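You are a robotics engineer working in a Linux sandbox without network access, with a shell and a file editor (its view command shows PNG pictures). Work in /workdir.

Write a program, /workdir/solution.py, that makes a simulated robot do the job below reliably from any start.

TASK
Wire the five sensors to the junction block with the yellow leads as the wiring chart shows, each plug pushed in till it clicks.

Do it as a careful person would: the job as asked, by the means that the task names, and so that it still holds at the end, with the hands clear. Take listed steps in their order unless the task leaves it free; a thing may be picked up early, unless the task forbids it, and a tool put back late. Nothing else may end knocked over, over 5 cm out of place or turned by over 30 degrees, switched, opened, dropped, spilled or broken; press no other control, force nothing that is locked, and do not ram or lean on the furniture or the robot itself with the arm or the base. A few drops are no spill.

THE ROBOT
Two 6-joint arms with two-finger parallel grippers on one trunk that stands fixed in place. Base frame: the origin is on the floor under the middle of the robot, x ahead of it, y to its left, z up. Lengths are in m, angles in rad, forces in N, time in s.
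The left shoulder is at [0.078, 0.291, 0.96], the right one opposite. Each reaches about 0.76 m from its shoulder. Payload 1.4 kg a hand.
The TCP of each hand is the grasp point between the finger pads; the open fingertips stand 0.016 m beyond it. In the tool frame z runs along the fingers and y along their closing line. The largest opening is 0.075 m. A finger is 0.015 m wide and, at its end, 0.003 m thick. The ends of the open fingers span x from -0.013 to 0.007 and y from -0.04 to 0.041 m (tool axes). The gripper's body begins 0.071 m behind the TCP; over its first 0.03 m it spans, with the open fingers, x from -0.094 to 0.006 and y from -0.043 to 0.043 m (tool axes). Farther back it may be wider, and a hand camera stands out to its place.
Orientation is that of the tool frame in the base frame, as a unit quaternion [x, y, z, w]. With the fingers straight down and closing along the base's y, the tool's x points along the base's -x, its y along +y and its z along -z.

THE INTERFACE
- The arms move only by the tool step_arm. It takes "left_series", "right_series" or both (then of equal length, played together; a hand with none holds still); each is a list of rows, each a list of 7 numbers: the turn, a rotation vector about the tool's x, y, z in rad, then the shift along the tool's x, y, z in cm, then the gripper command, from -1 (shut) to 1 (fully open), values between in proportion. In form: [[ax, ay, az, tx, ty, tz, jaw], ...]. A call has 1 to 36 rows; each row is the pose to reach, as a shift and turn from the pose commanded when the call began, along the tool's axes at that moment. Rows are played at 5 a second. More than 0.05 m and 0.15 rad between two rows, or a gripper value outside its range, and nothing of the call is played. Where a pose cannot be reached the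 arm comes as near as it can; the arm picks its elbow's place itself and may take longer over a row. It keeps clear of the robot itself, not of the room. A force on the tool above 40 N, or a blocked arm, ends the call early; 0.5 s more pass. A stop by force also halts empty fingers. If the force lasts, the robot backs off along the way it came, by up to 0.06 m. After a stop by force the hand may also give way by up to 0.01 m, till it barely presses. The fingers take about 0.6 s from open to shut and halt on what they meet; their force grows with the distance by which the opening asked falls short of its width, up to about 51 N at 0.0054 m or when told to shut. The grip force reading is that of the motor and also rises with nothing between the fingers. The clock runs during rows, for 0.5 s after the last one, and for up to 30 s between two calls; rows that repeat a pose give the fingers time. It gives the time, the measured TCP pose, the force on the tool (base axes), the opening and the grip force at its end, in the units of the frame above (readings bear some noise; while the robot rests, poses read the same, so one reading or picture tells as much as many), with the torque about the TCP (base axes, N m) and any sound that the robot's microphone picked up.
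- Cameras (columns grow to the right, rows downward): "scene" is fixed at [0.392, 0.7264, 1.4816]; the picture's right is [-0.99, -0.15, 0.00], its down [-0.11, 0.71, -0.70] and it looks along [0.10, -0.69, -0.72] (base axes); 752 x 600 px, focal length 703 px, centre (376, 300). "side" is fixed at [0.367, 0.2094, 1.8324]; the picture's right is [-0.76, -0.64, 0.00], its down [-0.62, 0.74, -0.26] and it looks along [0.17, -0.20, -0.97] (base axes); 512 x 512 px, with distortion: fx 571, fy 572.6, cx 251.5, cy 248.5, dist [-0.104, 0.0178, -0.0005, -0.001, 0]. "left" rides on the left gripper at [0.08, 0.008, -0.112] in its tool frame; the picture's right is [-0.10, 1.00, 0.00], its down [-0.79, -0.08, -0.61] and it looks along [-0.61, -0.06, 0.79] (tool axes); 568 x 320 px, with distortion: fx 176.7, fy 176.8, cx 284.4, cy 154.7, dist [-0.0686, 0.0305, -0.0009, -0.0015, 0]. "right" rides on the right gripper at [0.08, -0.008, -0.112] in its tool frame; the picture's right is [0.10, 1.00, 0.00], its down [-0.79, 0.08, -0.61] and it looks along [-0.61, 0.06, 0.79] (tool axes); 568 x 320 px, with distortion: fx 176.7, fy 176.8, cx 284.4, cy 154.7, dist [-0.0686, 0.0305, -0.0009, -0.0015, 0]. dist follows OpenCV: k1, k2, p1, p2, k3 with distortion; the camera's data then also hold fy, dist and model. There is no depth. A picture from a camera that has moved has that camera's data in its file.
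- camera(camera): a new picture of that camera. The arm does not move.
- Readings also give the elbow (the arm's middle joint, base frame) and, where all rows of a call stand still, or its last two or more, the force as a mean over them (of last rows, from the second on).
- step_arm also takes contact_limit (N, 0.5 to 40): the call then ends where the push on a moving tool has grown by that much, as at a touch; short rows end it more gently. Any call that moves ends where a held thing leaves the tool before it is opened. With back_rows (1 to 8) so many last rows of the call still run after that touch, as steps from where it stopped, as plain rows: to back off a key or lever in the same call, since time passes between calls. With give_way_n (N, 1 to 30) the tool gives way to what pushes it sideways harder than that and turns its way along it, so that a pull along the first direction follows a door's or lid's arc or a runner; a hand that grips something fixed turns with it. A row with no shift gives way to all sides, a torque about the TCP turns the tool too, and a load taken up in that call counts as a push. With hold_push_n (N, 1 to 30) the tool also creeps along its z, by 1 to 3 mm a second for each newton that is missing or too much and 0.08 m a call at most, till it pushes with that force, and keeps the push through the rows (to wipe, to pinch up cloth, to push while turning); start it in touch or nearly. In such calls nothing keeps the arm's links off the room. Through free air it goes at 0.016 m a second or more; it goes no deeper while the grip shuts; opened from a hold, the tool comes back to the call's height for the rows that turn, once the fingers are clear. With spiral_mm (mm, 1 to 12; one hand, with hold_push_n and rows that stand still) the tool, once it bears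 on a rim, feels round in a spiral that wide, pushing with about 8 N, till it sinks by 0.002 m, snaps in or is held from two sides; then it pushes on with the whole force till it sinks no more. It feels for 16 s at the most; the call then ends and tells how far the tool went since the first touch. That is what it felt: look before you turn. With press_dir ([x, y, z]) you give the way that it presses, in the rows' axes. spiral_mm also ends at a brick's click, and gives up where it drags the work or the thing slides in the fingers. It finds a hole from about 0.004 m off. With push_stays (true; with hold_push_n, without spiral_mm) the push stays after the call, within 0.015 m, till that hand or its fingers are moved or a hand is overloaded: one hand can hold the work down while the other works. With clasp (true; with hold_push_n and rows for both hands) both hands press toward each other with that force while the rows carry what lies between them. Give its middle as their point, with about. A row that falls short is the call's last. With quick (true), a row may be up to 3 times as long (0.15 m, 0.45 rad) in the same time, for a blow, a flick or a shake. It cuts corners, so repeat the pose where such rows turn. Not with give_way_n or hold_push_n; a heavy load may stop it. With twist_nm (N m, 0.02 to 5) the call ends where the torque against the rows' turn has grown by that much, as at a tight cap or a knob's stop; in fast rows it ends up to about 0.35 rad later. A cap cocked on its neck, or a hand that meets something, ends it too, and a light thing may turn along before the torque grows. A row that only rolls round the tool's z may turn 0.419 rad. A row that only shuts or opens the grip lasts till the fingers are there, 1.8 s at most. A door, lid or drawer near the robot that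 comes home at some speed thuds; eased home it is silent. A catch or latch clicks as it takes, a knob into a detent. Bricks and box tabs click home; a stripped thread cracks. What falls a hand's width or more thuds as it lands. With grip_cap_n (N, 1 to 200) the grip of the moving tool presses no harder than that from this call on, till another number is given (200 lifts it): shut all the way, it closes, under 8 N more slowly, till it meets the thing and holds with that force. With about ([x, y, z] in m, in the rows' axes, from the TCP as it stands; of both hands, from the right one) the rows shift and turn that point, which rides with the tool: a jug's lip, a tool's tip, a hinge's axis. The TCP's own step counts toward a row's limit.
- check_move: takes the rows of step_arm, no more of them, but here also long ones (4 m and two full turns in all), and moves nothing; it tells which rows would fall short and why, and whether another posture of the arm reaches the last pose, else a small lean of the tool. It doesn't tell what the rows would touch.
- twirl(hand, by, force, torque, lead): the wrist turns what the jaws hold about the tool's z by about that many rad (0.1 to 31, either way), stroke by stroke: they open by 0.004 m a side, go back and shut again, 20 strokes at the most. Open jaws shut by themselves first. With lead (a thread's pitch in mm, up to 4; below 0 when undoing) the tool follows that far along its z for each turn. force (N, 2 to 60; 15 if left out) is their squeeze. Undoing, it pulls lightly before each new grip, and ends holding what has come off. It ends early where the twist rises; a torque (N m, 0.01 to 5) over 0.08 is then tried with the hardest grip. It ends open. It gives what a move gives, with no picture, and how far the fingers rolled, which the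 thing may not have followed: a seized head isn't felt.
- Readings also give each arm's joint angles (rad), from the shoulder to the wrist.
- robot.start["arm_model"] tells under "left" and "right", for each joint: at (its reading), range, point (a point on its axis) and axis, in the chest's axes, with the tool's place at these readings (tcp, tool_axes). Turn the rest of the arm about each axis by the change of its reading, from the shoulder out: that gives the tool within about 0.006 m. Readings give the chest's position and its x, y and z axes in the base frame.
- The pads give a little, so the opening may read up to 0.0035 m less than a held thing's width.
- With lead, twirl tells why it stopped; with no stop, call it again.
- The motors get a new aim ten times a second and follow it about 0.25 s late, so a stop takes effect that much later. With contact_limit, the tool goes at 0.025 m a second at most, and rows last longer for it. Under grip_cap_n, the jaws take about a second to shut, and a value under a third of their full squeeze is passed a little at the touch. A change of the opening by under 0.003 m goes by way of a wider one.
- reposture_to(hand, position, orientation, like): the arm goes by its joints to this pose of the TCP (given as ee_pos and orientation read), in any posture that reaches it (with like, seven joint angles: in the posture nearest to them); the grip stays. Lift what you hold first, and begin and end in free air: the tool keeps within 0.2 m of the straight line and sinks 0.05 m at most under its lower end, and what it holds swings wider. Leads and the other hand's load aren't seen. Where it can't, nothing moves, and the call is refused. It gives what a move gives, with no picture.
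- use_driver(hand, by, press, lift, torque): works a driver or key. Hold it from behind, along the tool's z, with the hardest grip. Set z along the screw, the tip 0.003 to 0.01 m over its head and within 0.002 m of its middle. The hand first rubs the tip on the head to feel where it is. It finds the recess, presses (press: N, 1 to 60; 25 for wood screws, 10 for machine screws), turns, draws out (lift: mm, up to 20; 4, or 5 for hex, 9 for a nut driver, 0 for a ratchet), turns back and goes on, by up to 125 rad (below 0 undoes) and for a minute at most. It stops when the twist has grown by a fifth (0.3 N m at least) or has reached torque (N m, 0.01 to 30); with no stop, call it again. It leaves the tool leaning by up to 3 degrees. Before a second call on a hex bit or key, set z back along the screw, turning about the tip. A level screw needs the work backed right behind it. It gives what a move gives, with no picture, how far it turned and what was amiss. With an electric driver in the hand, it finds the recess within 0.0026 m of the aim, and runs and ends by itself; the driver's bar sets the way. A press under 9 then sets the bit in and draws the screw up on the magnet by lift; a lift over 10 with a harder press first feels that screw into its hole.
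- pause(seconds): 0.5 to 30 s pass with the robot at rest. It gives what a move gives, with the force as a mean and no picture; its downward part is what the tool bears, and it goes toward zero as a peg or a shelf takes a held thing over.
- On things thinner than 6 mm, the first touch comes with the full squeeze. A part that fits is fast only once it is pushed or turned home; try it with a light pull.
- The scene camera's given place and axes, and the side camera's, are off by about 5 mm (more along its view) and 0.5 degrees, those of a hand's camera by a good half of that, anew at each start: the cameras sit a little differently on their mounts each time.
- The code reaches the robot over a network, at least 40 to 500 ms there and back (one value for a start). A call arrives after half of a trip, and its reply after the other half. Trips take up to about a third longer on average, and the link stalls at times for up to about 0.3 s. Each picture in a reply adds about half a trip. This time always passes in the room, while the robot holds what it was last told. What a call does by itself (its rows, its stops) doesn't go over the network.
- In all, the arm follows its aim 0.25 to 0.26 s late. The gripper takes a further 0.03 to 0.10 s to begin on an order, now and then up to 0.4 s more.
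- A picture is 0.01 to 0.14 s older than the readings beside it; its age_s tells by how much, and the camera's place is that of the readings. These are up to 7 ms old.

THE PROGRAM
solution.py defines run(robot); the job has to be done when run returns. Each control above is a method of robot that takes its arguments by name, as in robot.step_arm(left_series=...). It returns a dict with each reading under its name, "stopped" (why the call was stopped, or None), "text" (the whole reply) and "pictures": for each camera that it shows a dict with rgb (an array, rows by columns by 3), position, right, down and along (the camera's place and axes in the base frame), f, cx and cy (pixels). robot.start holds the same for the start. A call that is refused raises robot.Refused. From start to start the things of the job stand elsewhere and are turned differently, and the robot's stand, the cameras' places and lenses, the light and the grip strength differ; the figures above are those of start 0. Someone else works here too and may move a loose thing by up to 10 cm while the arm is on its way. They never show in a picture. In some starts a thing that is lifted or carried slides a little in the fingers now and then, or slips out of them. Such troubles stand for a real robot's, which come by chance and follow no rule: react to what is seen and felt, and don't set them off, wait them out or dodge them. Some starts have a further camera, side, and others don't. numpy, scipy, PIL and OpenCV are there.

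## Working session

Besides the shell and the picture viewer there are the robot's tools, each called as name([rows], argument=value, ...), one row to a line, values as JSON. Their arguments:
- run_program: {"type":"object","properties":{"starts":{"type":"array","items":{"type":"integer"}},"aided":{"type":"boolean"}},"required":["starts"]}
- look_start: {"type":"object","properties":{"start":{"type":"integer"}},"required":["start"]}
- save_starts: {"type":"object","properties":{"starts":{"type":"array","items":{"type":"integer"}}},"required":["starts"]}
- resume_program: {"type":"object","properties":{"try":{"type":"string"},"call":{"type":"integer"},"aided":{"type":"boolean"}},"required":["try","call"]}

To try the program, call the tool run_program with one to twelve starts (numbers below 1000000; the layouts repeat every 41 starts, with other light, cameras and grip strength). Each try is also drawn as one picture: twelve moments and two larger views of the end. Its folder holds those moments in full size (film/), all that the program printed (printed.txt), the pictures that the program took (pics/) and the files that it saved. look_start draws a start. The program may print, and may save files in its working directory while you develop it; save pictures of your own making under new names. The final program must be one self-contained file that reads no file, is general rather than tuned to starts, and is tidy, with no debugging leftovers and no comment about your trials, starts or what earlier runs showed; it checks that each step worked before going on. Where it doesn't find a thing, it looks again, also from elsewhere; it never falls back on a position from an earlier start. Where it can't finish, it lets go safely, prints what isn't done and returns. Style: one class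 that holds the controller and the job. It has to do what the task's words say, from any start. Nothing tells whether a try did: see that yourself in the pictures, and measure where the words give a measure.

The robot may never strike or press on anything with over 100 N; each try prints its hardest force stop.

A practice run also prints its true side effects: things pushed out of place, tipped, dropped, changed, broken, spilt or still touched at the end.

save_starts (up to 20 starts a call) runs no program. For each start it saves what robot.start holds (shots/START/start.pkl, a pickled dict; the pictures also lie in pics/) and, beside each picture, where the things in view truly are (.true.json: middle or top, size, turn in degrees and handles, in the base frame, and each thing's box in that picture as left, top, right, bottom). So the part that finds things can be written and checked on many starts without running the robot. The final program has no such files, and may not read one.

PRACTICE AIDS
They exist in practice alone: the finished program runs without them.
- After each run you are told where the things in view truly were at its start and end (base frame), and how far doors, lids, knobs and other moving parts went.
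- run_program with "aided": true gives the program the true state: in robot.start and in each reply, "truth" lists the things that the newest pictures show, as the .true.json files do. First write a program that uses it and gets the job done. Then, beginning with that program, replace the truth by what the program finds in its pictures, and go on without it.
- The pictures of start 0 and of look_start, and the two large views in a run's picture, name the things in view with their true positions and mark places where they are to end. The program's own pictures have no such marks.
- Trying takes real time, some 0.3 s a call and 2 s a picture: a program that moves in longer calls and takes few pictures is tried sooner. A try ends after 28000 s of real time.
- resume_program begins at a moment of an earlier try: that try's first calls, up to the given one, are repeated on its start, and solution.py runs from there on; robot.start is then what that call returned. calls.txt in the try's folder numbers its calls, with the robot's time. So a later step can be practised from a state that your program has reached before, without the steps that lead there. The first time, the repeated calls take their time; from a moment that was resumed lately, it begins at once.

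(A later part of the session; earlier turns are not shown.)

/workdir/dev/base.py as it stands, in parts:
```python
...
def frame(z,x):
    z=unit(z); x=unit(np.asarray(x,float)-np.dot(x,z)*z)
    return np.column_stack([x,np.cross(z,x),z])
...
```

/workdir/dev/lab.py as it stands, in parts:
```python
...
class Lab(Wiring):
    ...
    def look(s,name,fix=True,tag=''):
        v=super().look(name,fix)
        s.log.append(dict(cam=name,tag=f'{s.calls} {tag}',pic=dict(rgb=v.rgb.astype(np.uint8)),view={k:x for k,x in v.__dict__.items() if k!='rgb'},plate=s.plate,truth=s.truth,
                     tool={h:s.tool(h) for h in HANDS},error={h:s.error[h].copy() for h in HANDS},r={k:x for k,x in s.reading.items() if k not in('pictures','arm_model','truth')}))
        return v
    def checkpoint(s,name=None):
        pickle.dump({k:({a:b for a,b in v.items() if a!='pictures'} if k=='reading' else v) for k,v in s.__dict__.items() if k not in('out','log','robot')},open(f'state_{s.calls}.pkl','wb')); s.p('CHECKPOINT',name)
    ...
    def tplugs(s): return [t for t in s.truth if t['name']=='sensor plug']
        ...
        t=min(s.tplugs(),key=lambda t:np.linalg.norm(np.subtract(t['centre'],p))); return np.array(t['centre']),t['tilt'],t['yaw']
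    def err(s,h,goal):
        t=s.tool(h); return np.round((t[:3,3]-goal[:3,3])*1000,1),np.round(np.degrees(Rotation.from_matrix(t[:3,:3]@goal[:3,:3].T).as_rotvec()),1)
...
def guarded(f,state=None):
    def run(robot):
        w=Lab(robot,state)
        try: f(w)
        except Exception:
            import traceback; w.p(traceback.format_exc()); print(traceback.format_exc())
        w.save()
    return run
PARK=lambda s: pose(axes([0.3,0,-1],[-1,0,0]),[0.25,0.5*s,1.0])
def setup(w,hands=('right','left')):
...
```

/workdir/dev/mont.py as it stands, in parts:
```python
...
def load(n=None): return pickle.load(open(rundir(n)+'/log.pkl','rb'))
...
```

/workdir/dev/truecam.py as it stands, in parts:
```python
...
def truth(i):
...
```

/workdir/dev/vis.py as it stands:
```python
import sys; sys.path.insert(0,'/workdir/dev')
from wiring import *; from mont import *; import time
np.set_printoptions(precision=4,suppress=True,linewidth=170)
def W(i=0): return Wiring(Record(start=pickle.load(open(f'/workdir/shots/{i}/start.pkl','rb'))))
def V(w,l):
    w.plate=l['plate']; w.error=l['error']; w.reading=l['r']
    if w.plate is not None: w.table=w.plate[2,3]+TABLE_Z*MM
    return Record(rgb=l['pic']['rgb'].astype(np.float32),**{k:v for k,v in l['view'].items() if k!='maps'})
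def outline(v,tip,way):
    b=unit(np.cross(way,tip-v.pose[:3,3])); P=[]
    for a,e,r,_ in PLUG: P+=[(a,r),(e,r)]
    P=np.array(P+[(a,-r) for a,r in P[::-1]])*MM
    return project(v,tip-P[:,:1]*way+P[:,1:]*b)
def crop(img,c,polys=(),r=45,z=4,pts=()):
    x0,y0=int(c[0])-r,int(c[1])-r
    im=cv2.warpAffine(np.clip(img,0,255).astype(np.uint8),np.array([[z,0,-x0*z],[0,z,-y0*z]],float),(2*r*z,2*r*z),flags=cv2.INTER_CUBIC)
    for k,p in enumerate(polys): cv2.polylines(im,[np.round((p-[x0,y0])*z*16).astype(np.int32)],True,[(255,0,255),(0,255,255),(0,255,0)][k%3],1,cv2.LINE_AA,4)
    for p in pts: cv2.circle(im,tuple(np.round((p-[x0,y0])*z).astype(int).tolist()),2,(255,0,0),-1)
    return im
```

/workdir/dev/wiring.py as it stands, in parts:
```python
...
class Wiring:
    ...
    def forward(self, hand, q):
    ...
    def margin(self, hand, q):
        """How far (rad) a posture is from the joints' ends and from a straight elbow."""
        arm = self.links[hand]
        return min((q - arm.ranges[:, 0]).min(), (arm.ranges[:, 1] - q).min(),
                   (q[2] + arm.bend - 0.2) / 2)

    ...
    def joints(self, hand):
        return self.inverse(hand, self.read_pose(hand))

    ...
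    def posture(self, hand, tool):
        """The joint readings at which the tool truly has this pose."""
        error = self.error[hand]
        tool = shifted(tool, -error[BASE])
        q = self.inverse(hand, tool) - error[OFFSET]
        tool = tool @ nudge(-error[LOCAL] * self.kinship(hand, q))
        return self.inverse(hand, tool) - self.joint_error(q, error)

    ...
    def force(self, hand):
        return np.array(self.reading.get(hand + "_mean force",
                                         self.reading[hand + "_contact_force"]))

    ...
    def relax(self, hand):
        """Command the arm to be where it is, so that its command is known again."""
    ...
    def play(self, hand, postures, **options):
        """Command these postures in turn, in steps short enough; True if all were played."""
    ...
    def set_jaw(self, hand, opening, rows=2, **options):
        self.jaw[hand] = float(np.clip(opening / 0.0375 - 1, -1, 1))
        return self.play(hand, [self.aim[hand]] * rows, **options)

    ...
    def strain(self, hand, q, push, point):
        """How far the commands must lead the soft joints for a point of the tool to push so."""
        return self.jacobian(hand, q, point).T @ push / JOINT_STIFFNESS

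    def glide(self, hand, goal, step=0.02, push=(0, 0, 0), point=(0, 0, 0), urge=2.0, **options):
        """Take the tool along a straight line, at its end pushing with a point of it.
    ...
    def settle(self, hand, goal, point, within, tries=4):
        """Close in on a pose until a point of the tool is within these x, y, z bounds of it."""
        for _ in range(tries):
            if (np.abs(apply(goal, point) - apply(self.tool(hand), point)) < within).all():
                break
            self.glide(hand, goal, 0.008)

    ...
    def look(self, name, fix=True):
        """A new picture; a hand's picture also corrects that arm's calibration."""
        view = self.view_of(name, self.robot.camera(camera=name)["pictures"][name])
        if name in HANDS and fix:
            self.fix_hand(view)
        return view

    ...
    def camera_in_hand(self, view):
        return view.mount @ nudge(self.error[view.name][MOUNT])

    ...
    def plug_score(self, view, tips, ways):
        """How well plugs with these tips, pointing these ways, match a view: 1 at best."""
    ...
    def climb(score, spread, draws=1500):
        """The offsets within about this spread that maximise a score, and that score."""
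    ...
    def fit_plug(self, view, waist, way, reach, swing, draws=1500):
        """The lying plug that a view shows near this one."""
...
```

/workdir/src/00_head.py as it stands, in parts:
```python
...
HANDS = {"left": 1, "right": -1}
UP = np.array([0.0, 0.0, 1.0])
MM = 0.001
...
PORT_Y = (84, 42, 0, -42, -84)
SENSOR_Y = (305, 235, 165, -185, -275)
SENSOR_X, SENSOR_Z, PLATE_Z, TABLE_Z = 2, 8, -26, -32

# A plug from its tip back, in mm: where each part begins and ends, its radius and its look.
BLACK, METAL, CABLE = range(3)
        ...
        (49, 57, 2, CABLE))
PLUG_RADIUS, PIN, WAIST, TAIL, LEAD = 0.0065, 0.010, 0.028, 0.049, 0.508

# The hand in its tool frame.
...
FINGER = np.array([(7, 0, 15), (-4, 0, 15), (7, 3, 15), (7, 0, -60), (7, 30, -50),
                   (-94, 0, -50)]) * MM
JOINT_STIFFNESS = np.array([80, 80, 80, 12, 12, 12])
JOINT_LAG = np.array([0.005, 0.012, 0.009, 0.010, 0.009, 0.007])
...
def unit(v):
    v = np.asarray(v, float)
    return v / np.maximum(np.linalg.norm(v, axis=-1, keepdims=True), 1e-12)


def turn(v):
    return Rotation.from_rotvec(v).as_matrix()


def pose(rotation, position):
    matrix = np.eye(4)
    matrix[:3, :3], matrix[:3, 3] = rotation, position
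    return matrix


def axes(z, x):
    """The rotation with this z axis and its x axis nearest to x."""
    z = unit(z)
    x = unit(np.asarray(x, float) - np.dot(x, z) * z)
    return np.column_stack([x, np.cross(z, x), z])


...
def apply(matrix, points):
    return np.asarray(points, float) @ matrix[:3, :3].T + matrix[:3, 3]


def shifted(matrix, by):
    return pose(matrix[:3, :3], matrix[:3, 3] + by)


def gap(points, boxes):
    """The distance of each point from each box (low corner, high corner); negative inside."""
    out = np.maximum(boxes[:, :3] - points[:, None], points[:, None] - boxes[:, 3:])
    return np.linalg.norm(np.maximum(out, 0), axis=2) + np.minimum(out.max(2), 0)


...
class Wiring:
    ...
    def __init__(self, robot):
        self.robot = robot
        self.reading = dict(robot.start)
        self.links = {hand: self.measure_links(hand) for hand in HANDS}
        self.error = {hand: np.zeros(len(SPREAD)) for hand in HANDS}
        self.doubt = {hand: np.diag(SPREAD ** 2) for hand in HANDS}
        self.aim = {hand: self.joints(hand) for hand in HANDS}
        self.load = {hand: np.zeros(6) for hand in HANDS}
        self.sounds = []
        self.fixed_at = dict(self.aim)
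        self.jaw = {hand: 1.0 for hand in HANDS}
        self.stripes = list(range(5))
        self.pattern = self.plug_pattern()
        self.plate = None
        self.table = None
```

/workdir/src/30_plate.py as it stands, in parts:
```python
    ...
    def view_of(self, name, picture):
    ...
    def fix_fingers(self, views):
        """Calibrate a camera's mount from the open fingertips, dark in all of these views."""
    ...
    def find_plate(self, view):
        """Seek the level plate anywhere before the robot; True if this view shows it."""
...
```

```bash
cd /workdir && cat runs/020_start9/out.txt | cut -d' ' -f3-; for s in 12 17 1; do sed -n '6p;21p' runs/020_start$s/out.txt; done; python - <<'E'
import json,pickle,numpy as np
P=pickle.load(open('/workdir/tmp/plates.pkl','rb'))
for i in range(20):
    th={}
    for c in ['scene','side','left','right']:
        try:
            for t in json.load(open(f'/workdir/shots/{i}/pics/000_{c}.true.json'))['things']: th[t['name']]=t
        except FileNotFoundError: print('no',c,end=' ')
    p=P[i,'scene'][:3,3]
    t=th.get('wiring chart'); print(i,np.round(np.array(t['centre'])-p,3) if t else None,t and t['yaw'],t and t['size'],t and t.get('tilt'),t and t.get('foot_top_z'))
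print({k:(np.round(np.array(t['centre'])-p,2).tolist(),t.get('size')) for k,t in th.items() if 'centre' in t})
E
```

```text
0.3 0.8 0:  ------ 0.216b 0.221b 0.241b 0.313b 0.323b
0.3 0.8 -0.6:  ------ 0.190b 0.198b 0.208b 0.288b 0.297b
0.3 0.8 0.6:  ------ 0.191b 0.197b 0.224b 0.297b 0.307b
0.3 0.8 -1.2:  0.190b 0.201b 0.203b 0.207b 0.217b 0.219b
0.3 0.8 1.2:  0.189b 0.199b 0.202b 0.205b 0.237b 0.242b
0.3 0.76 0:  ------ 0.206b 0.280b 0.302b 0.313b 0.321b
0.3 0.76 -0.6:  ------ 0.190b 0.259b 0.277b 0.288b 0.297b
0.3 0.76 0.6:  ------ 0.196b 0.267b 0.288b 0.298b 0.303b
0.3 0.76 -1.2:  0.190b 0.201b 0.207b 0.214b 0.219b 0.219b
0.3 0.76 1.2:  0.193b 0.205b 0.223b 0.234b 0.240b 0.238b
0.3 0.72 0:  ------ 0.267b 0.287b 0.303b 0.307b 0.294j
0.3 0.72 -0.6:  ------ 0.247b 0.266b 0.279b 0.284b 0.263j
0.3 0.72 0.6:  ------ 0.259b 0.275b 0.288b 0.293b 0.263j
0.3 0.72 -1.2:  0.186b 0.202b 0.208b 0.213b 0.218b 0.221b
0.3 0.72 1.2:  0.195b 0.219b 0.227b 0.232b 0.232b 0.221b
0.05 0.8 0:  ------ 0.172b 0.182b 0.193b 0.313b 0.323b
0.05 0.8 -0.6:  ------ 0.190b 0.198b 0.207b 0.288b 0.297b
0.05 0.8 0.6:  ------ 0.190b 0.197b 0.205b 0.297b 0.307b
0.05 0.8 -1.2:  ------ 0.201b 0.203b 0.207b 0.219b 0.223b
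0.05 0.8 1.2:  0.189b 0.223j 0.264j 0.305j ------ ------
0.05 0.76 0:  ------ 0.172b 0.280b 0.302b 0.313b 0.321b
0.05 0.76 -0.6:  ------ 0.190b 0.259b 0.277b 0.288b 0.297b
0.05 0.76 0.6:  ------ 0.190b 0.267b 0.288b 0.297b 0.303b
0.05 0.76 -1.2:  ------ 0.201b 0.205b 0.214b 0.219b 0.223b
0.05 0.76 1.2:  0.193b 0.223j 0.264j 0.304j ------ ------
0.05 0.72 0:  ------ 0.267b 0.287b 0.303b 0.307b 0.279b
0.05 0.72 -0.6:  ------ 0.248b 0.266b 0.279b 0.284b 0.263b
0.05 0.72 0.6:  ------ 0.259b 0.275b 0.288b 0.293b 0.263b
0.05 0.72 -1.2:  ------ 0.202b 0.208b 0.213b 0.218b 0.221b
0.05 0.72 1.2:  0.195b 0.223j 0.262j 0.307j ------ ------
[2 2s] 0.3 0.76 0:  ------ 0.206b 0.281b 0.303b 0.313b 0.321b
[2 2s] 0.05 0.76 0:  ------ ------ ------ ------ ------ ------
[2 2s] 0.3 0.76 0:  ------ 0.206b 0.281b 0.303b 0.313b 0.321b
[2 2s] 0.05 0.76 0:  ------ 0.346j ------ ------ ------ ------
[2 2s] 0.3 0.76 0:  ------ 0.206b 0.283b 0.303b 0.313b 0.321b
[2 2s] 0.05 0.76 0:  ------ 0.173b 0.279b 0.302b 0.313b 0.321b
0 None None None None None
1 None None None None None
2 None None None None None
3 [0.403 0.    0.1  ] -98.0 [0.42, 0.193, 0.265] 0 [0.74, 1.005]
4 None None None None None
5 None None None None None
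6 None None None None None
7 None None None None None
8 None None None None None
9 None None None None None
10 None None None None None
11 None None None None None
12 [0.39  0.044 0.115] -81.0 [0.42, 0.193, 0.265] 0 [0.74, 1.005]
13 None None None None None
14 None None None None None
15 None None None None None
16 None None None None None
17 [0.41  0.027 0.104] -101.0 [0.42, 0.193, 0.265] 0 [0.74, 1.005]
18 None None None None None
19 [0.361 0.016 0.093] -92.0 [0.42, 0.193, 0.265] 0 [0.74, 1.005]
{'sensor lead': ([0.28, 0.08, -0.04], None), 'sensor plug': ([0.23, -0.19, -0.03], [0.013, 0.013, 0.045]), 'wiring chart': ([0.36, 0.02, 0.09], [0.42, 0.193, 0.265])}
```

```bash
cd /workdir && python - <<'E'
import re
s=open('src/00_head.py').read()
s=s.replace('''PLUG_RADIUS, PIN, WAIST, TAIL, LEAD = 0.0065, 0.010, 0.028, 0.049, 0.508
''','''PLUG_RADIUS, PIN, WAIST, GRIP, TAIL, LEAD = 0.0065, 0.010, 0.028, 0.034, 0.049, 0.508
''')
s=s.replace('''JOINT_STIFFNESS = np''','''AJAR = 0.024

# The trunk and the arms' pedestals as boxes, from the chest.
TRUNK = np.array([(-0.2, -0.44, -0.2, 0.16, 0.44, -0.097), (0, 0.25, -0.2, 0.11, 0.35, 0.04),
                  (0, -0.35, -0.2, 0.11, -0.25, 0.04)])
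JOINT_STIFFNESS = np''')
s=s.replace('''        self.table = None
''','''        self.table = None
        self.chart = None
        self.seated = set()
''')
s=s.replace('''SENSOR_X, SENSOR_Z, PLATE_Z, TABLE_Z = 2, 8, -26, -32
''','''SENSOR_X, SENSOR_Z, PLATE_Z, TABLE_Z = 2, 8, -26, -32
SOCKETS = np.array([(0, y, 0) for y in PORT_Y] + [(SENSOR_X, y, SENSOR_Z) for y in SENSOR_Y]) * MM
''')
open('src/00_head.py','w').write(s)
E
cat > src/15_clear.py <<'E'

    # ----------------------------------------------------------------- clearance

    @staticmethod
    def fittings():
        """The plate, the block and the sensors as boxes in the plate's frame."""
        return np.array([(-55, -340, TABLE_Z, 35, 350, PLATE_Z), (-40, -110, TABLE_Z, 20, 110, 0)]
                        + [(-38, y - 25, TABLE_Z, 18, y + 25, SENSOR_Z) for y in SENSOR_Y]) * MM

    def on_plate(self, points):
        return apply(np.linalg.inv(self.plate), points)

    def ground(self, points):
        """The height of the table or the plate under each of these points."""
        low, high = self.fittings()[0].reshape(2, 3)
        points = self.on_plate(points)
        above_plate = ((points > low) & (points < high))[..., :2].all(-1)
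        return self.table + (PLATE_Z - TABLE_Z) * MM * above_plate

    @staticmethod
    def hand_balls(opening):
        """Balls that cover the fingers, the gripper and the camera: centres and radii."""
        balls = [(-44, 0, z, 33) for z in (-120, -150, -175)]
        balls += [(87, 0, -125, 17), (55, 0, -132, 8), (20, 0, -138, 8)]
        for side in (1, -1):
            balls += [(x, 30 * side, -86, 17) for x in (-80, -44, -8)]
            for t in np.linspace(0.1, 1, 6):
                y = side * (opening / MM / 2 + 1.5 + 18 * t)
                balls += [(5 - 3 * t, y, 14 - 60 * t, 2 + 6 * t),
                          (-2 - 84 * t, y, 14 - 68 * t, 2 + 6 * t)]
        balls = np.array(balls) * MM
        return balls[:, :3], balls[:, 3]

    def room(self, hand, tool, push=None, point=None):
        """The hand's clearance (m) in a pose, where 0.1 rad to a joint's end counts as 1 cm."""
        aim = self.posture(hand, tool)
        if self.margin(hand, aim) < 0:
            return 0.1 * self.margin(hand, aim)
        room = 0.1 * self.margin(hand, aim)
        if push is not None:
            aim = aim + self.strain(hand, aim, push, point)
        centres, radii = self.hand_balls(AJAR)
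        balls, chest = apply(tool, centres), self.robot.start["chest position"]
        boxes = [*self.fittings()[1:], (-1, -1, -1, 1, 1, TABLE_Z * MM - 0.008),
                 (-0.1, -1, -1, 1, -0.5, 0.08)]
        boxes += [np.tile(SOCKETS[s], 2) + np.array([-5, -5, 0, 5, 5, 40]) * MM
                  for s in self.seated]
        gaps = [gap(self.on_plate(balls), np.array(boxes)), gap(balls - chest, TRUNK),
                gap(apply(self.forward(hand, aim), centres) - chest, TRUNK)]
        if self.chart is not None:
            gaps.append(gap(apply(np.linalg.inv(self.chart), balls), CHART_BOX))
        return min(room, 0.1 * self.margin(hand, aim), (np.hstack(gaps).min(1) - radii).min())

    def nearest_posture(self, hand, tool):
        """A posture within the joints' ranges that has the tool at or near this pose."""
        arm = self.links[hand]
        for _ in range(30):
            q = self.posture(hand, tool)
            if q[2] + arm.bend > 0.3:
                break
            tool = shifted(tool, 0.005 * unit((arm.foot - tool[:3, 3]) * [1, 1, 0]))
        return np.clip(q, arm.ranges[:, 0] + 0.03, arm.ranges[:, 1] - 0.03)
E
cat >> src/20_move.py <<'E'

    def travel(self, hand, goal, height=0.16, anchor=None):
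        """Go up to this height over the plate, across, and down; never far from a lead's anchor."""
        start, first, last = self.tool(hand), self.joints(hand), self.nearest_posture(hand, goal)
        ends = np.array([start[:3, 3], goal[:3, 3]])
        tops = np.c_[ends[:, :2], np.maximum(ends[:, 2], self.plate[2, 3] + height)]
        count = int(max(np.linalg.norm(tops[1] - tops[0]) / 0.035,
                        np.abs(last - first).max() / 0.12)) + 2
        stations = [(0, p) for p in np.linspace(ends[0], tops[0], 5)[1:-1]]
        stations += zip(np.linspace(0, 1, count), np.linspace(*tops, count))
        stations += [(1, p) for p in np.linspace(tops[1], ends[1], 5)[1:-1]]
        path = []
        for share, place in stations:
            if anchor is not None:
                leash = max(0.8 * LEAD, *np.linalg.norm(ends - anchor, axis=1))
                place = anchor + unit(place - anchor) * min(np.linalg.norm(place - anchor), leash)
            rotation = self.tool(hand, first + share * (last - first))[:3, :3]
            path.append(self.nearest_posture(hand, pose(rotation, place)))
        self.load[hand] = np.zeros(6)
        return self.play(hand, path + [last] * 2)

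    def park(self, hand):
        goal = pose(axes([0.2, 0.2 * HANDS[hand], -1], [-1, -0.5 * HANDS[hand], 0]),
                    self.links[hand].foot + [0.15, 0.19 * HANDS[hand], 0.04])
        if np.linalg.norm(self.tool(hand)[:3, 3] - goal[:3, 3]) < 0.05:
            return True
        if self.plate is None:
            return self.play(hand, [self.posture(hand, goal)])
        return self.travel(hand, goal, 0.2)
E
cat > src/50_hand.py <<'E'

    # ------------------------------------------------------------- handling a plug

    def grip_pose(self, plug, style):
        """The pose that grips a lying plug with the fingertips down, and how it is then held."""
        heading = turn(style.yaw * UP) @ plug.way
        rotation = turn(style.lean * heading) @ axes(
            heading * np.sin(style.tilt) - UP * np.cos(style.tilt), heading)
        point = plug.waist + (WAIST - style.back) * plug.way
        corners = np.vstack([(FINGER[:3] + [0, PLUG_RADIUS + 0.001, 0.001]) * [1, side, 1]
                             for side in (1, -1)]) @ rotation.T + point
        floor = np.maximum(self.ground(corners), self.table + style.hover)
        pinch = np.array([0, 0, ((corners[:, 2] - floor) / rotation[2, 2]).max()])
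        way = rotation.T @ heading * np.sign(np.cos(style.yaw))
        return (pose(rotation, point - rotation @ pinch),
                Record(pinch=pinch, way=way, tip=pinch + style.back * way))

    def plan_grip(self, hand, plug, rough=False):
        """The best way to grip a plug, or None; a rough grip serves only to move it."""
        yaws = np.array([0, 0.25, -0.25, 0.5, -0.5])
        styles = [Record(yaw=yaw, tilt=tilt, lean=lean, hover=0.0, back=WAIST if rough else GRIP,
                         cost=1.5 * abs(np.sin(yaw)) + 1.5 * abs(lean)
                         + abs(tilt - (0.1 if rough else 0.42)))
                  for yaw in (np.r_[yaws, yaws + np.pi] if rough else yaws[:3])
                  for tilt in ((0.42, 0.1, -0.3, -0.6) if rough else (0.42, 0.3, 0.15))
                  for lean in (0, 0.13, -0.13, 0.26, -0.26, 0.39, -0.39)[:7 if rough else 5]]
        for style in sorted(styles, key=lambda style: style.cost):
            tool, held = self.grip_pose(plug, style)
            if (held.pinch[2] < (0.0155 if rough else 0.0125)
                    and min(self.room(hand, shifted(tool, up * UP)) for up in (0, 0.03)) > 0.003):
                return style
        return None

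    def holds_plug(self, hand):
        return abs(self.reading[hand + "_opening"] - 0.0124) < 0.0013

    def pick(self, hand, plug, style):
        """Grip a lying plug, guided by the hand's camera; how it is held, or None."""
        def goal(height):
            return shifted(self.grip_pose(plug, style)[0], height * UP)

        self.jaw[hand] = (AJAR + 0.025 * abs(np.sin(style.yaw))) / 0.0375 - 1
        if not self.travel(hand, goal(0.06)):
            return None
        for height, reach, swing in ((0.02, 0.02, 0.5), (0.012, 0.006, 0.2)):
            plug = self.fit_plug(self.look(hand), plug.waist, plug.way, reach, swing)
            self.p('pick fit', plug.waist, plug.way, plug.match)  #DEV
            if plug.match < 0.2 or self.room(hand, goal(0)) < 0:
                return None
            self.glide(hand, goal(height))
        self.settle(hand, goal(0.012), np.zeros(3), (0.0015, 0.0015, 0.004))
        self.glide(hand, goal(0), 0.004)
        self.glide(hand, goal(0), push=-2 * UP, point=FINGER[0])
        self.p('landed', *self.err(hand, goal(0)))  #DEV
        self.glide(hand, self.tool(hand))
        self.set_jaw(hand, 0, rows=4, grip_cap_n=200)
        self.p('shut', self.reading[hand + '_opening'], *self.err(hand, goal(0)))  #DEV
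        if not self.holds_plug(hand):
            self.set_jaw(hand, AJAR)
            self.glide(hand, goal(0.03))
            return None
        held = self.grip_pose(plug, style)[1]
        self.glide(hand, goal(0.03), 0.01)
        return held

    def see_held(self, views, held, swing):
        """How the plug lies in the fingers, by these views of it against the table."""
        spread = np.array([0.005, 0.002, 0.003, swing])

        def plugs(offsets):
            along, side, across, angle = offsets.T[..., None]
            ways = turn(angle * [0, 1, 0]) @ held.way
            pinches = held.pinch + side * [0, 1, 0] + across * np.cross([0, 1, 0], ways)
            return pinches, pinches + (np.linalg.norm(held.tip - held.pinch) + along) * ways, ways

        def score(offsets):
            _, tips, ways = plugs(offsets)
            tools = [view.pose @ np.linalg.inv(self.camera_in_hand(view)) for view in views]
            return (np.mean([self.plug_score(view, apply(tool, tips), ways @ tool[:3, :3].T)
                             for view, tool in zip(views, tools)], 0)
                    - 0.01 * ((offsets / spread) ** 2).sum(1))

        offsets, match = self.climb(score, spread)
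        (pinch,), (tip,), (way,) = plugs(offsets[None])
        return Record(pinch=pinch, tip=tip, way=way, match=match)

    def holding(self, held, tip, azimuth, slant=0.0):
        """The tool's pose with a held plug's tip here and its tail slanting away by so much."""
        out = turn(azimuth * UP) @ self.plate[:3, 0]
        tilt = np.arctan2(held.way[0], held.way[2]) - slant
        rotation = axes(out * np.sin(tilt) - UP * np.cos(tilt), -out)
        return pose(rotation, tip - rotation @ held.tip)

    @staticmethod
    def turned(held, angle):
        """The held plug once it has turned in the fingers to this angle from them."""
        way = np.array([np.sin(angle), 0, np.cos(angle)])
        return Record(pinch=held.pinch, way=way,
                      tip=held.pinch + way * np.linalg.norm(held.tip - held.pinch))

    def plan_seat(self, hand, held, socket):
        """The best azimuth from which to plug in, or None."""
        mouth, options = apply(self.plate, SOCKETS[socket]), []
        for azimuth in np.arange(-1.6, 1.61, 0.2):
            tool = self.holding(held, mouth, azimuth)
            room = min(self.room(hand, shifted(tool, -PIN * UP), -15 * UP, held.tip),
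                       self.room(hand, shifted(tool, 0.03 * UP)))
            if room > 0.002:
                options.append(Record(azimuth=azimuth,
                                      cost=0.5 * abs(azimuth) + 100 * max(0.012 - room, 0)))
        return min(options, key=lambda option: option.cost, default=None)

    def pivot_pose(self, held, plan, share):
        """The pose at which this share of a plug's turn against a wall is done."""
        first = np.arctan2(held.way[0], held.way[2])
        return self.holding(self.turned(held, first + share * (plan.angle - first)), plan.spot,
                            plan.azimuth, (1 - share) * (first - plan.tilt) + share * 0.38)

    def plan_pivot(self, hand, held, socket, origin):
        """Where and how far to turn a held plug so that it can go into this socket, or None."""
        seats = [(seat.cost + abs(angle - 0.55), angle) for angle in (0.55, 0.4, 0.25)
                 if (seat := self.plan_seat(hand, self.turned(held, angle + 0.05), socket))]
        if not seats:
            return None
        cost, angle = min(seats)
        plans, origin = [], self.on_plate(origin)
        for place, azimuth, tilt in itertools.product(
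                SOCKETS, (0, 0.25, -0.25, 0.5, -0.5), (0.5, 0.35, 0.2)):
            crowd = sum(np.exp(-((place[1] - SOCKETS[s, 1]) / 0.08) ** 2) for s in self.seated)
            detour = abs(place[1] - origin[1]) + 1.2 * abs(place[1] - SOCKETS[socket, 1])
            spot = apply(self.plate, [0.022 - place[0], place[1], place[2] - 0.013])
            plans.append(Record(spot=spot, azimuth=azimuth, tilt=tilt, angle=angle,
                                cost=cost + 0.5 * crowd + detour + 2 * abs(azimuth) + 0.5 - tilt))
        for plan in sorted(plans, key=lambda plan: plan.cost):
            if all(self.room(hand, self.pivot_pose(held, plan, share), -3 * self.plate[:3, 0],
                             held.tip) > 0.004 for share in (0, 0.5, 1)):
                return plan
        return None

    def pivot(self, hand, held, plan, anchor):
        """Turn the plug in a light grip by drawing its pin against a wall; how it is then held."""
        out = turn(plan.azimuth * UP) @ self.plate[:3, 0]
        start = self.pivot_pose(held, plan, 0)
        if not self.travel(hand, shifted(start, 0.02 * out + 0.04 * UP), 0.12, anchor):
            return None
        self.look(hand)
        if not self.holds_plug(hand):
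            return None
        self.glide(hand, shifted(start, 0.008 * out), 0.01)
        self.settle(hand, shifted(start, 0.004 * out), held.tip, (0.004, 0.004, 0.002), 2)
        self.report(hand, held, 'wall')  #DEV
        self.set_jaw(hand, 0, rows=4, grip_cap_n=3)
        push = 0.7
        for share in (0.35, 0.7) + (1,) * 8:
            goal = self.pivot_pose(held, plan, share)
            if not self.glide(hand, goal, 0.003, -push * out, held.tip):
                break
            short = (apply(self.tool(hand), held.pinch) - apply(goal, held.pinch)) @ out
            self.p('pivot', share, push, short, self.reading[hand + '_opening'], self.reading[hand + '_gripper_force'])  #DEV
            if share == 1 and short < 0.0015 or not self.holds_plug(hand):
                break
            push = np.clip(push + np.clip(120 * short, -1, 0.8), 0, 7)
        self.set_jaw(hand, 0, rows=3, grip_cap_n=200)
        tool, views = self.tool(hand), []
        for away in (0.006 * out, 0.02 * out + 0.04 * UP, 0.03 * out + 0.06 * UP):
            self.glide(hand, shifted(tool, away), 0.01)
            if away[2] > 0.01:
                views.append(self.look(hand))
        if not self.holds_plug(hand):
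            return None
        return self.see_held(views, self.turned(held, plan.angle), 0.5)

    def press(self, hand, held, force, rock=(0, 0, 0), drag=(0, 0, 0)):
        """Push the held plug down where it stands, turning it about its tip; True at a click."""
        tool, heard = self.tool(hand), len(self.sounds)
        rotation = turn(rock) @ held.rotation
        goal = pose(rotation, apply(tool, held.tip) - rotation @ held.tip)
        self.glide(hand, goal, 0.002, drag - force * UP, held.tip, urge=1)
        self.p('press', force, np.array(rock), np.array(drag), np.round(1000 * (apply(self.tool(hand), held.tip) - self.mouth), 1), self.force(hand), self.sounds[heard:])  #DEV
        return "snap" in self.sounds[heard:]

    def seat(self, hand, held, socket, anchor):
        """Push the held plug into a socket; True once it has clicked."""
        plan, mouth = self.plan_seat(hand, held, socket), apply(self.plate, SOCKETS[socket])
        if not plan:
            return False
        self.mouth = mouth  #DEV
        tool = self.holding(held, mouth, plan.azimuth)
        near = np.linalg.norm((tool - self.tool(hand))[:2, 3]) < 0.075
        if not self.travel(hand, shifted(tool, 0.025 * UP), 0.06 if near else 0.14, anchor):
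            return False
        held.rotation = tool[:3, :3]
        for attempt in range(4):
            view = self.look(hand)
            if not self.holds_plug(hand):
                return False
            self.report(hand, held, 'over')  #DEV
            tool = self.holding(held, mouth, plan.azimuth)
            ray = tool[:3, :3] @ unit(held.tip - self.camera_in_hand(view)[:3, 3])
            self.glide(hand, shifted(tool, -0.012 * ray))
            self.settle(hand, shifted(tool, -0.007 * ray), held.tip, (0.001, 0.001, 0.0015))
            self.glide(hand, shifted(tool, 0.002 * ray), 0.002, urge=1)
            self.report(hand, held, 'touch')  #DEV
            side = tool[:3, 1]
            if any(self.press(hand, held, force, rock * side) for force, rock in
                   ((4, 0), (9, 0), (15, 0), (15, 0.12), (15, -0.12))):
                return True
            self.report(hand, held, 'failed')  #DEV
            self.press(hand, held, 1)
            self.glide(hand, shifted(tool, 0.02 * UP), 0.005)
        return False

    def let_go(self, hand):
        self.glide(hand, self.tool(hand), urge=1)
        self.set_jaw(hand, AJAR, rows=3)
        self.glide(hand, shifted(self.tool(hand), 0.03 * UP), 0.01)
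E
cat > build.sh <<'E'
#!/bin/bash
cd /workdir && cat src/[0-9]*.py > dev/wiring.py
E
./build.sh; python - <<'E'
import sys; sys.path.insert(0,'/workdir/dev')
from vis import *
from truecam import truth
P=pickle.load(open('/workdir/tmp/plates.pkl','rb'))
w=W(0); print(w.links['left'].ranges.T)
for i in range(20):
    w.plate=P[i,'scene'].copy(); w.plate[2,3]=0.772; w.table=0.74; s=f'{i} {w.plate[0,3]:.2f} '; t=time.time()
    for l in sorted(truth(i),key=lambda l:l[0][0][0]+l[1][0][0]):
        for (c,a),h,socks in zip(l,('left','right'),((5,6,7,2,4),(0,1,3,8,9))):
            p=Record(waist=np.r_[(c-0.0055*a)[:2],0.7465],way=a); p.waist[2]=w.ground(p.waist)+PLUG_RADIUS; st=w.plan_grip(h,p)
            if st: s+=f' {st.cost:.1f}'; held=w.grip_pose(p,st)[1]
            else:
                st=w.plan_grip(h,p,True); s+=f' R{st.cost:.1f}' if st else ' ---'
        s+=' |'
    for h,socks in (('left',(5,6,7,2,4)),('right',(0,1,3,8,9))):
        for k in socks:
            pl=w.plan_pivot(h,held,k,apply(w.plate,[0.1,0.3*HANDS[h],0])); s+=f' {pl.cost:.1f}' if pl else ' ---'
    print(s,f'{time.time()-t:.0f}s')
E
```

```text
[[-3.0194 -1.5359 -1.5359 -1.5359 -1.5359 -2.0595]
 [ 2.5831  2.0595  1.4835  1.5359  1.5359  2.0595]]
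0 0.47  0.4 0.3 | 0.0 0.7 | 1.0 0.0 | 0.9 0.5 | --- R1.0 | 0.0 0.1 0.1 0.3 0.4 0.4 0.4 0.3 0.1 0.0 1s
1 0.31  0.0 0.0 | 0.1 0.0 | 0.0 0.0 | 0.0 0.9 | 0.0 R0.4 | 0.2 0.4 0.4 0.6 0.8 0.9 0.9 0.8 0.4 0.3 1s
2 0.41  0.0 0.0 | 0.1 0.0 | 0.1 0.5 | 0.7 0.2 | 0.1 R0.6 | 0.0 0.1 0.1 0.3 0.4 0.4 0.4 0.3 0.1 0.0 1s
3 0.32  0.4 0.3 | 0.0 0.0 | 0.0 0.0 | 0.0 0.0 | 0.1 0.0 | 0.3 0.4 0.4 0.7 0.8 0.8 0.8 0.7 0.4 0.3 1s
4 0.41  0.0 0.3 | 0.0 0.0 | 0.2 0.5 | 0.2 1.0 | 0.9 --- | 0.0 0.1 0.1 0.3 0.4 0.5 0.4 0.3 0.1 0.0 1s
5 0.42  0.0 R0.6 | 0.0 0.2 | 0.0 0.2 | 0.2 R0.0 | 0.5 0.9 | 0.0 0.1 0.1 0.3 0.4 --- 0.6 0.3 0.1 0.0 1s
6 0.47  0.7 R0.2 | 0.0 0.5 | 0.2 0.0 | R1.0 0.5 | --- --- | 0.0 0.1 0.1 0.3 0.4 0.4 0.4 0.3 0.1 0.0 1s
7 0.32  0.0 0.0 | 0.0 0.0 | 0.0 0.0 | 0.0 0.7 | 0.0 0.0 | 0.3 0.4 0.4 0.6 0.7 0.8 0.7 0.7 0.4 0.3 1s
8 0.32  0.0 0.0 | 0.0 0.0 | 0.0 0.0 | 0.0 0.0 | 0.9 0.0 | 0.3 0.4 0.4 0.7 0.8 0.8 0.7 0.6 0.4 0.3 1s
9 0.27  0.0 0.3 | 0.0 0.0 | 0.0 0.0 | 0.5 0.0 | 0.0 0.0 | 0.7 0.7 0.6 1.1 1.1 1.1 1.1 1.1 0.6 0.6 1s
10 0.46  R0.8 0.2 | 0.0 0.7 | 0.7 R1.3 | R0.6 0.9 | --- R0.7 | 0.0 0.1 0.1 0.3 0.4 0.4 0.4 0.3 0.1 0.0 1s
11 0.31  0.0 0.0 | 0.0 0.0 | 0.0 0.5 | 0.0 0.1 | 0.0 0.2 | 0.2 0.4 0.4 0.6 0.8 0.8 0.9 0.8 0.4 0.3 1s
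12 0.27  0.1 0.1 | 0.0 0.0 | 0.0 0.0 | 0.0 0.0 | 0.0 0.0 | 0.4 0.6 0.9 0.8 1.2 1.2 1.1 1.1 0.6 0.5 1s
13 0.46  0.0 0.0 | 0.9 0.0 | 0.5 0.5 | R1.0 0.5 | 0.9 R1.0 | 0.0 0.1 0.1 0.3 0.6 0.4 0.3 0.3 0.1 0.0 1s
14 0.42  0.0 0.1 | 0.0 0.0 | 0.0 0.3 | R0.6 0.5 | R0.6 --- | 0.0 0.1 0.1 0.3 0.4 0.4 0.4 0.3 0.1 0.0 1s
15 0.42  0.3 0.1 | 0.0 0.0 | 0.0 0.2 | R0.4 0.5 | --- 0.7 | 0.0 0.1 0.1 0.3 0.4 0.4 0.3 0.3 0.1 0.0 1s
16 0.37  0.2 0.0 | 0.0 0.0 | 0.0 0.0 | 0.0 R0.6 | 0.3 R1.0 | 0.2 0.2 0.3 0.4 0.4 0.5 0.4 0.3 0.1 0.2 1s
17 0.27  0.0 0.0 | 0.0 0.0 | 0.0 0.0 | 0.0 0.0 | 0.0 0.0 | 0.5 0.7 0.8 1.0 1.2 1.1 1.1 1.1 0.6 0.5 1s
18 0.36  0.0 0.0 | 0.0 0.0 | 0.5 0.0 | 0.0 0.1 | 0.5 0.0 | 0.2 0.2 0.3 0.5 0.5 0.5 0.5 0.4 0.3 0.2 1s
19 0.32  0.0 0.0 | 0.0 0.0 | 0.0 0.0 | 0.0 0.0 | 0.5 0.5 | 0.3 0.4 0.4 0.7 0.8 0.8 0.7 0.7 0.4 0.3 1s
```

```bash
cd /workdir && cat > src/70_job.py <<'E'

    # ----------------------------------------------------------------------- the job

    def calibrate(self, hand, views):
        """Look at the plate from three poses, so that the arm's errors become known."""
        side = HANDS[hand]
        out = max(0.0, 0.33 - self.plate[0, 3])
        for place, z, x in (((out, 0.16 * side, 0.14), (0.3, 0, -1), (-1, 0, 0)),
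                            ((out / 2, 0.14 * side, 0.09), (0.3, 0.1 * side, -1), (0, side, 0)),
                            ((out, 0.14 * side, 0.12), (0.7, -0.3 * side, -1), (-1, 0, 0))):
            self.travel(hand, pose(axes(z, x), apply(self.plate, place)), 0.1)
            views.append(self.look(hand))
            self.p('calibrate', hand, views[-1].fixed, np.round(views[-1].support))  #DEV
        done = sum(view.fixed for view in views) >= 2 and self.fix_fingers(views)
        self.park(hand)
        return done

    def prepare(self):
        """Find the plate and calibrate both arms."""
        views = {hand: [self.view_of(hand, self.robot.start["pictures"][hand])] for hand in HANDS}
        for hand in HANDS:
            self.relax(hand)
            self.park(hand)
            views[hand].append(self.look(hand, fix=False))
        if not self.find_plate(self.look("scene")):
            return False
        return all([self.calibrate(hand, views[hand]) for hand in HANDS])

    def plan_plug(self, plug, socket):
        """The hand and grip that take a lying plug to a socket, or None."""
        options = []
        for hand in HANDS:
            style = self.plan_grip(hand, plug)
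            plan = style and self.plan_pivot(hand, self.grip_pose(plug, style)[1], socket, plug.waist)
            if plan:
                across = max(0, -HANDS[hand] * apply(self.plate, SOCKETS[socket])[1])
                options.append(Record(hand=hand, style=style, cost=style.cost + plan.cost + 3 * across))
        return min(options, key=lambda option: option.cost, default=None)

    def plug_in(self, plug, socket, option, anchor):
        hand = option.hand
        held = self.pick(hand, plug, option.style)
        if not held:
            return False
        self.report(hand, held, 'lifted')  #DEV
        held = self.see_held([self.look(hand)], held, 0.12)
        self.report(hand, held, 'seen')  #DEV
        plan = self.plan_pivot(hand, held, socket, plug.waist)
        self.p('pivot plan', plan)  #DEV
        held = plan and self.pivot(hand, held, plan, anchor)
        done = held and self.seat(hand, held, socket, anchor)
        self.let_go(hand)
        if done:
            self.seated.add(socket)
        return done
E
./build.sh; python - <<'E'
s=open('/workdir/dev/lab.py').read()
s=s[:s.index('PARK=lambda')]
s=s.replace('''    def err(s,h,goal):''','''    def offset(s):
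        """true frame minus own frame, from plugs fitted in the scene view"""
        if not hasattr(s,'off'):
            v=s.look('scene'); D=[]
            for l in s.tleads(False):
                for p in l:
                    f=s.fit_plug(v,np.r_[p.waist[:2],s.table+PLUG_RADIUS],p.way,0.02,0.2)
                    if f.match>0.35: D.append(p.waist-f.waist)
            s.off=np.median(D,0); s.p('offset',s.off,np.std(D,0))
        return s.off
    def tleads(s,own=True):
        P=np.array([t['centre'] for t in s.tplugs()]); L=[]; off=s.offset() if own else 0
        for t in s.truth:
            if t['name']=='sensor lead':
                l=[]
                for e in np.array(t['corners'][:2]):
                    d=np.abs(np.linalg.norm(P-e,axis=1)-0.026); k=d.argmin()
                    if d[k]<0.004: a=unit(P[k]-e); l.append(Record(waist=P[k]-0.0055*a-off,way=a,match=1))
                L.append(l)
        return L
    def report(s,h,held,tag):
        if not s.truth: return
        T=s.tool(h); c=apply(T,held.tip-0.0225*held.way); P=[p for l in s.tleads() for p in l]
        if not P: return
        p=min(P,key=lambda p:np.linalg.norm(p.waist-c)); a=T[:3,:3].T@p.way; tip=p.waist+WAIST*p.way
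        s.p(tag,'est',np.round(held.tip*1000,1),round(np.degrees(np.arctan2(held.way[0],held.way[2]))),'true',np.round(1000*apply(np.linalg.inv(T),tip),1),round(np.degrees(np.arctan2(a[0],a[2]))),round(getattr(held,'match',0),2),'at',np.round(1000*s.on_plate(tip),1))
    def err(s,h,goal):''')
s=s.replace("        v=super().look(name,fix)\n","        e0=s.tool(name) if name in HANDS else None; v=super().look(name,fix)\n        if fix and name in HANDS and (not v.fixed or np.abs(s.err(name,e0)[0]).max()>4): s.p('look',name,v.fixed,np.round(v.support),*s.err(name,e0))\n")
s=s.replace("truth=s.truth,\n","truth=s.truth,seated=set(s.seated),off=getattr(s,'off',None),\n")
open('/workdir/dev/lab.py','w').write(s)
E
cat > solution.py <<'E'
import sys; sys.path.insert(0,'/workdir/dev')
from lab import *
def survey(w):
    for h in HANDS: w.park(h)
    if 'side' in w.cams: w.look('side',tag='survey')
    w.look('scene',tag='survey'); L=w.tleads()
    for l in L:
        for p in l:
            p.up=p.way[2]<-0.9 and p.waist[2]>w.table+0.04; p.z=p.waist[2]-w.table; p.way=unit(p.way*[1,1,0]); p.waist[2]=w.ground(p.waist)+PLUG_RADIUS
    w.checkpoint(); return L
def job(w):
    w.cams=list(w.robot.start['pictures']); w.p(w.prepare()); w.offset()
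    for sensor,port in [(7,0),(8,4),(6,3),(5,1),(9,2)]:
        anchor=None
        for socket in (port,sensor):
            for k in range(2):
                L=[l for l in survey(w) if len(l)==2]
                if anchor is None:
                    l=min([l for l in L if not(l[0].up or l[1].up)],key=lambda l:l[0].waist[0]+l[1].waist[0]); p=min(l,key=lambda p:p.waist[1]*SOCKETS[sensor,1])
                else: p=[p for l in L for p in l if l[0].up!=l[1].up and not p.up][0]
                o=w.plan_plug(p,socket); w.p('PLUG',socket,w.on_plate(p.waist),p.way,p.z,o)
                if not o: return
                if w.plug_in(p,socket,o,anchor): break
            else: return
            anchor=apply(w.plate,SOCKETS[socket]+0.04*UP)
    survey(w)
run=guarded(job)
E
```

```text
(no output)
```

run_program(starts=[7,11], aided=true)

```text
start 7: the program ran to its end; ended at 268 s after 157 calls; force stops 0; side effects: none; picture: runs/021_start7/film.png
truly, at the start (base frame, m): sensor lead middle [0.396, 0.021, 0.743]; sensor plug middle [0.425, 0.296, 0.747], turned -103.0 degrees; sensor plug middle [0.387, -0.256, 0.747], turned 167.0 degrees; sensor lead middle [0.413, 0.147, 0.743]; sensor plug middle [0.394, 0.424, 0.747], turned 7.0 degrees; sensor plug middle [0.432, -0.129, 0.747], turned 12.0 degrees; sensor lead middle [0.47, 0.097, 0.743]; sensor plug middle [0.477, 0.373, 0.747], turned 3.0 degrees; sensor plug middle [0.477, -0.178, 0.747], turned -3.0 degrees; sensor lead middle [0.517, 0.032, 0.743]; sensor plug middle [0.498, 0.306, 0.747], turned -2.0 degrees; sensor plug middle [0.539, -0.242, 0.747], turned 10.0 degrees; sensor lead middle [0.517, 0.138, 0.745]; sensor plug middle [0.444, 0.403, 0.747], turned 7.0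 degrees; sensor plug middle [0.568, -0.13, 0.747], turned 3.0 degrees; spacer sleeve middle [0.342, -0.458, 0.767], turned 180.0 degrees
truly, at the end (base frame, m): sensor lead middle [0.498, 0.14, 0.747]; sensor plug middle [0.421, 0.284, 0.747], turned -129.0 degrees; sensor plug middle [0.355, 0.19, 0.753], turned -136.0 degrees; sensor lead middle [0.392, 0.186, 0.789]; sensor plug middle [0.415, 0.386, 0.747], turned -159.0 degrees; sensor plug middle [0.315, 0.175, 0.786], turned -124.0 degrees; sensor lead middle [0.471, 0.097, 0.743]; sensor plug middle [0.477, 0.373, 0.747], turned 7.0 degrees; sensor plug middle [0.477, -0.178, 0.747], turned -3.0 degrees; sensor lead middle [0.517, 0.032, 0.743]; sensor plug middle [0.498, 0.306, 0.747], turned -1.0 degrees; sensor plug middle [0.539, -0.242, 0.747], turned 10.0 degrees; sensor lead middle [0.517, 0.139, 0.745]; sensor plug middle [0.444, 0.403, 0.747], turned 4.0 degrees; sensor plug middle [0.568, -0.13, 0.747], turned 1.0 degrees; foot bush middle [0.297, -0.503, 0.755], turned 180.0 degrees
Traceback (most recent call last):
  File "/workdir/dev/lab.py", line 75, in run
    try: f(w)
         ~^^^
  File "solution.py", line 20, in job
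    else: p=[p for l in L for p in l if l[0].up!=l[1].up and not p.up][0]
            ~~~~~~~~~~~~~~~~~~~~~~~~~~~~~~~~~~~~~~~~~~~~~~~~~~~~~~~~~~^^^
IndexError: list index out of range

start 11: the program ran to its end; ended at 142 s after 69 calls; force stops 0; side effects: none; picture: runs/021_start11/film.png
truly, at the start (base frame, m): sensor lead middle [0.388, 0.074, 0.743]; sensor plug middle [0.38, 0.351, 0.747], turned 3.0 degrees; sensor plug middle [0.396, -0.203, 0.747], turned 2.0 degrees; sensor lead middle [0.408, 0.178, 0.743]; sensor plug middle [0.371, 0.449, 0.747], turned 25.0 degrees; sensor plug middle [0.408, -0.098, 0.747], turned 3.0 degrees; sensor lead middle [0.444, 0.242, 0.743]; sensor plug middle [0.423, 0.519, 0.747], turned 11.0 degrees; sensor plug middle [0.475, -0.033, 0.747], turned 12.0 degrees; sensor lead middle [0.542, 0.054, 0.743]; sensor plug middle [0.52, 0.33, 0.747], turned 6.0 degrees; sensor plug middle [0.565, -0.222, 0.747], turned 5.0 degrees; sensor lead middle [0.508, 0.119, 0.743]; sensor plug middle [0.496, 0.396, 0.747], turned 3.0 degrees; sensor plug middle [0.52, -0.158, 0.747], turned 3.0 degrees; spacer sleeve middle [0.342, -0.408, 0.767], turned 180.0 degrees
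truly, at the end (base frame, m): sensor lead middle [0.394, 0.188, 0.806]; sensor plug middle [0.387, 0.356, 0.747], turned 12.0 degrees; sensor plug middle [0.315, 0.225, 0.785], turned -123.0 degrees; sensor lead middle [0.412, 0.178, 0.743]; sensor plug middle [0.371, 0.449, 0.747], turned 32.0 degrees; sensor plug middle [0.408, -0.098, 0.747], turned 6.0 degrees; sensor lead middle [0.444, 0.242, 0.743]; sensor plug middle [0.423, 0.519, 0.747], turned 11.0 degrees; sensor plug middle [0.475, -0.033, 0.747], turned 12.0 degrees; sensor lead middle [0.542, 0.054, 0.743]; sensor plug middle [0.52, 0.33, 0.747], turned 6.0 degrees; sensor plug middle [0.565, -0.222, 0.747], turned 5.0 degrees; sensor lead middle [0.508, 0.119, 0.743]; sensor plug middle [0.496, 0.396, 0.747], turned 3.0 degrees; sensor plug middle [0.52, -0.158, 0.747], turned 3.0 degrees; guide bush middle [0.297, -0.498, 0.753], turned 180.0 degrees
Traceback (most recent call last):
  File "/workdir/dev/lab.py", line 75, in run
    try: f(w)
         ~^^^
  File "solution.py", line 20, in job
    else: p=[p for l in L for p in l if l[0].up!=l[1].up and not p.up][0]
            ~~~~~~~~~~~~~~~~~~~~~~~~~~~~~~~~~~~~~~~~~~~~~~~~~~~~~~~~~~^^^
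IndexError: list index out of range
```

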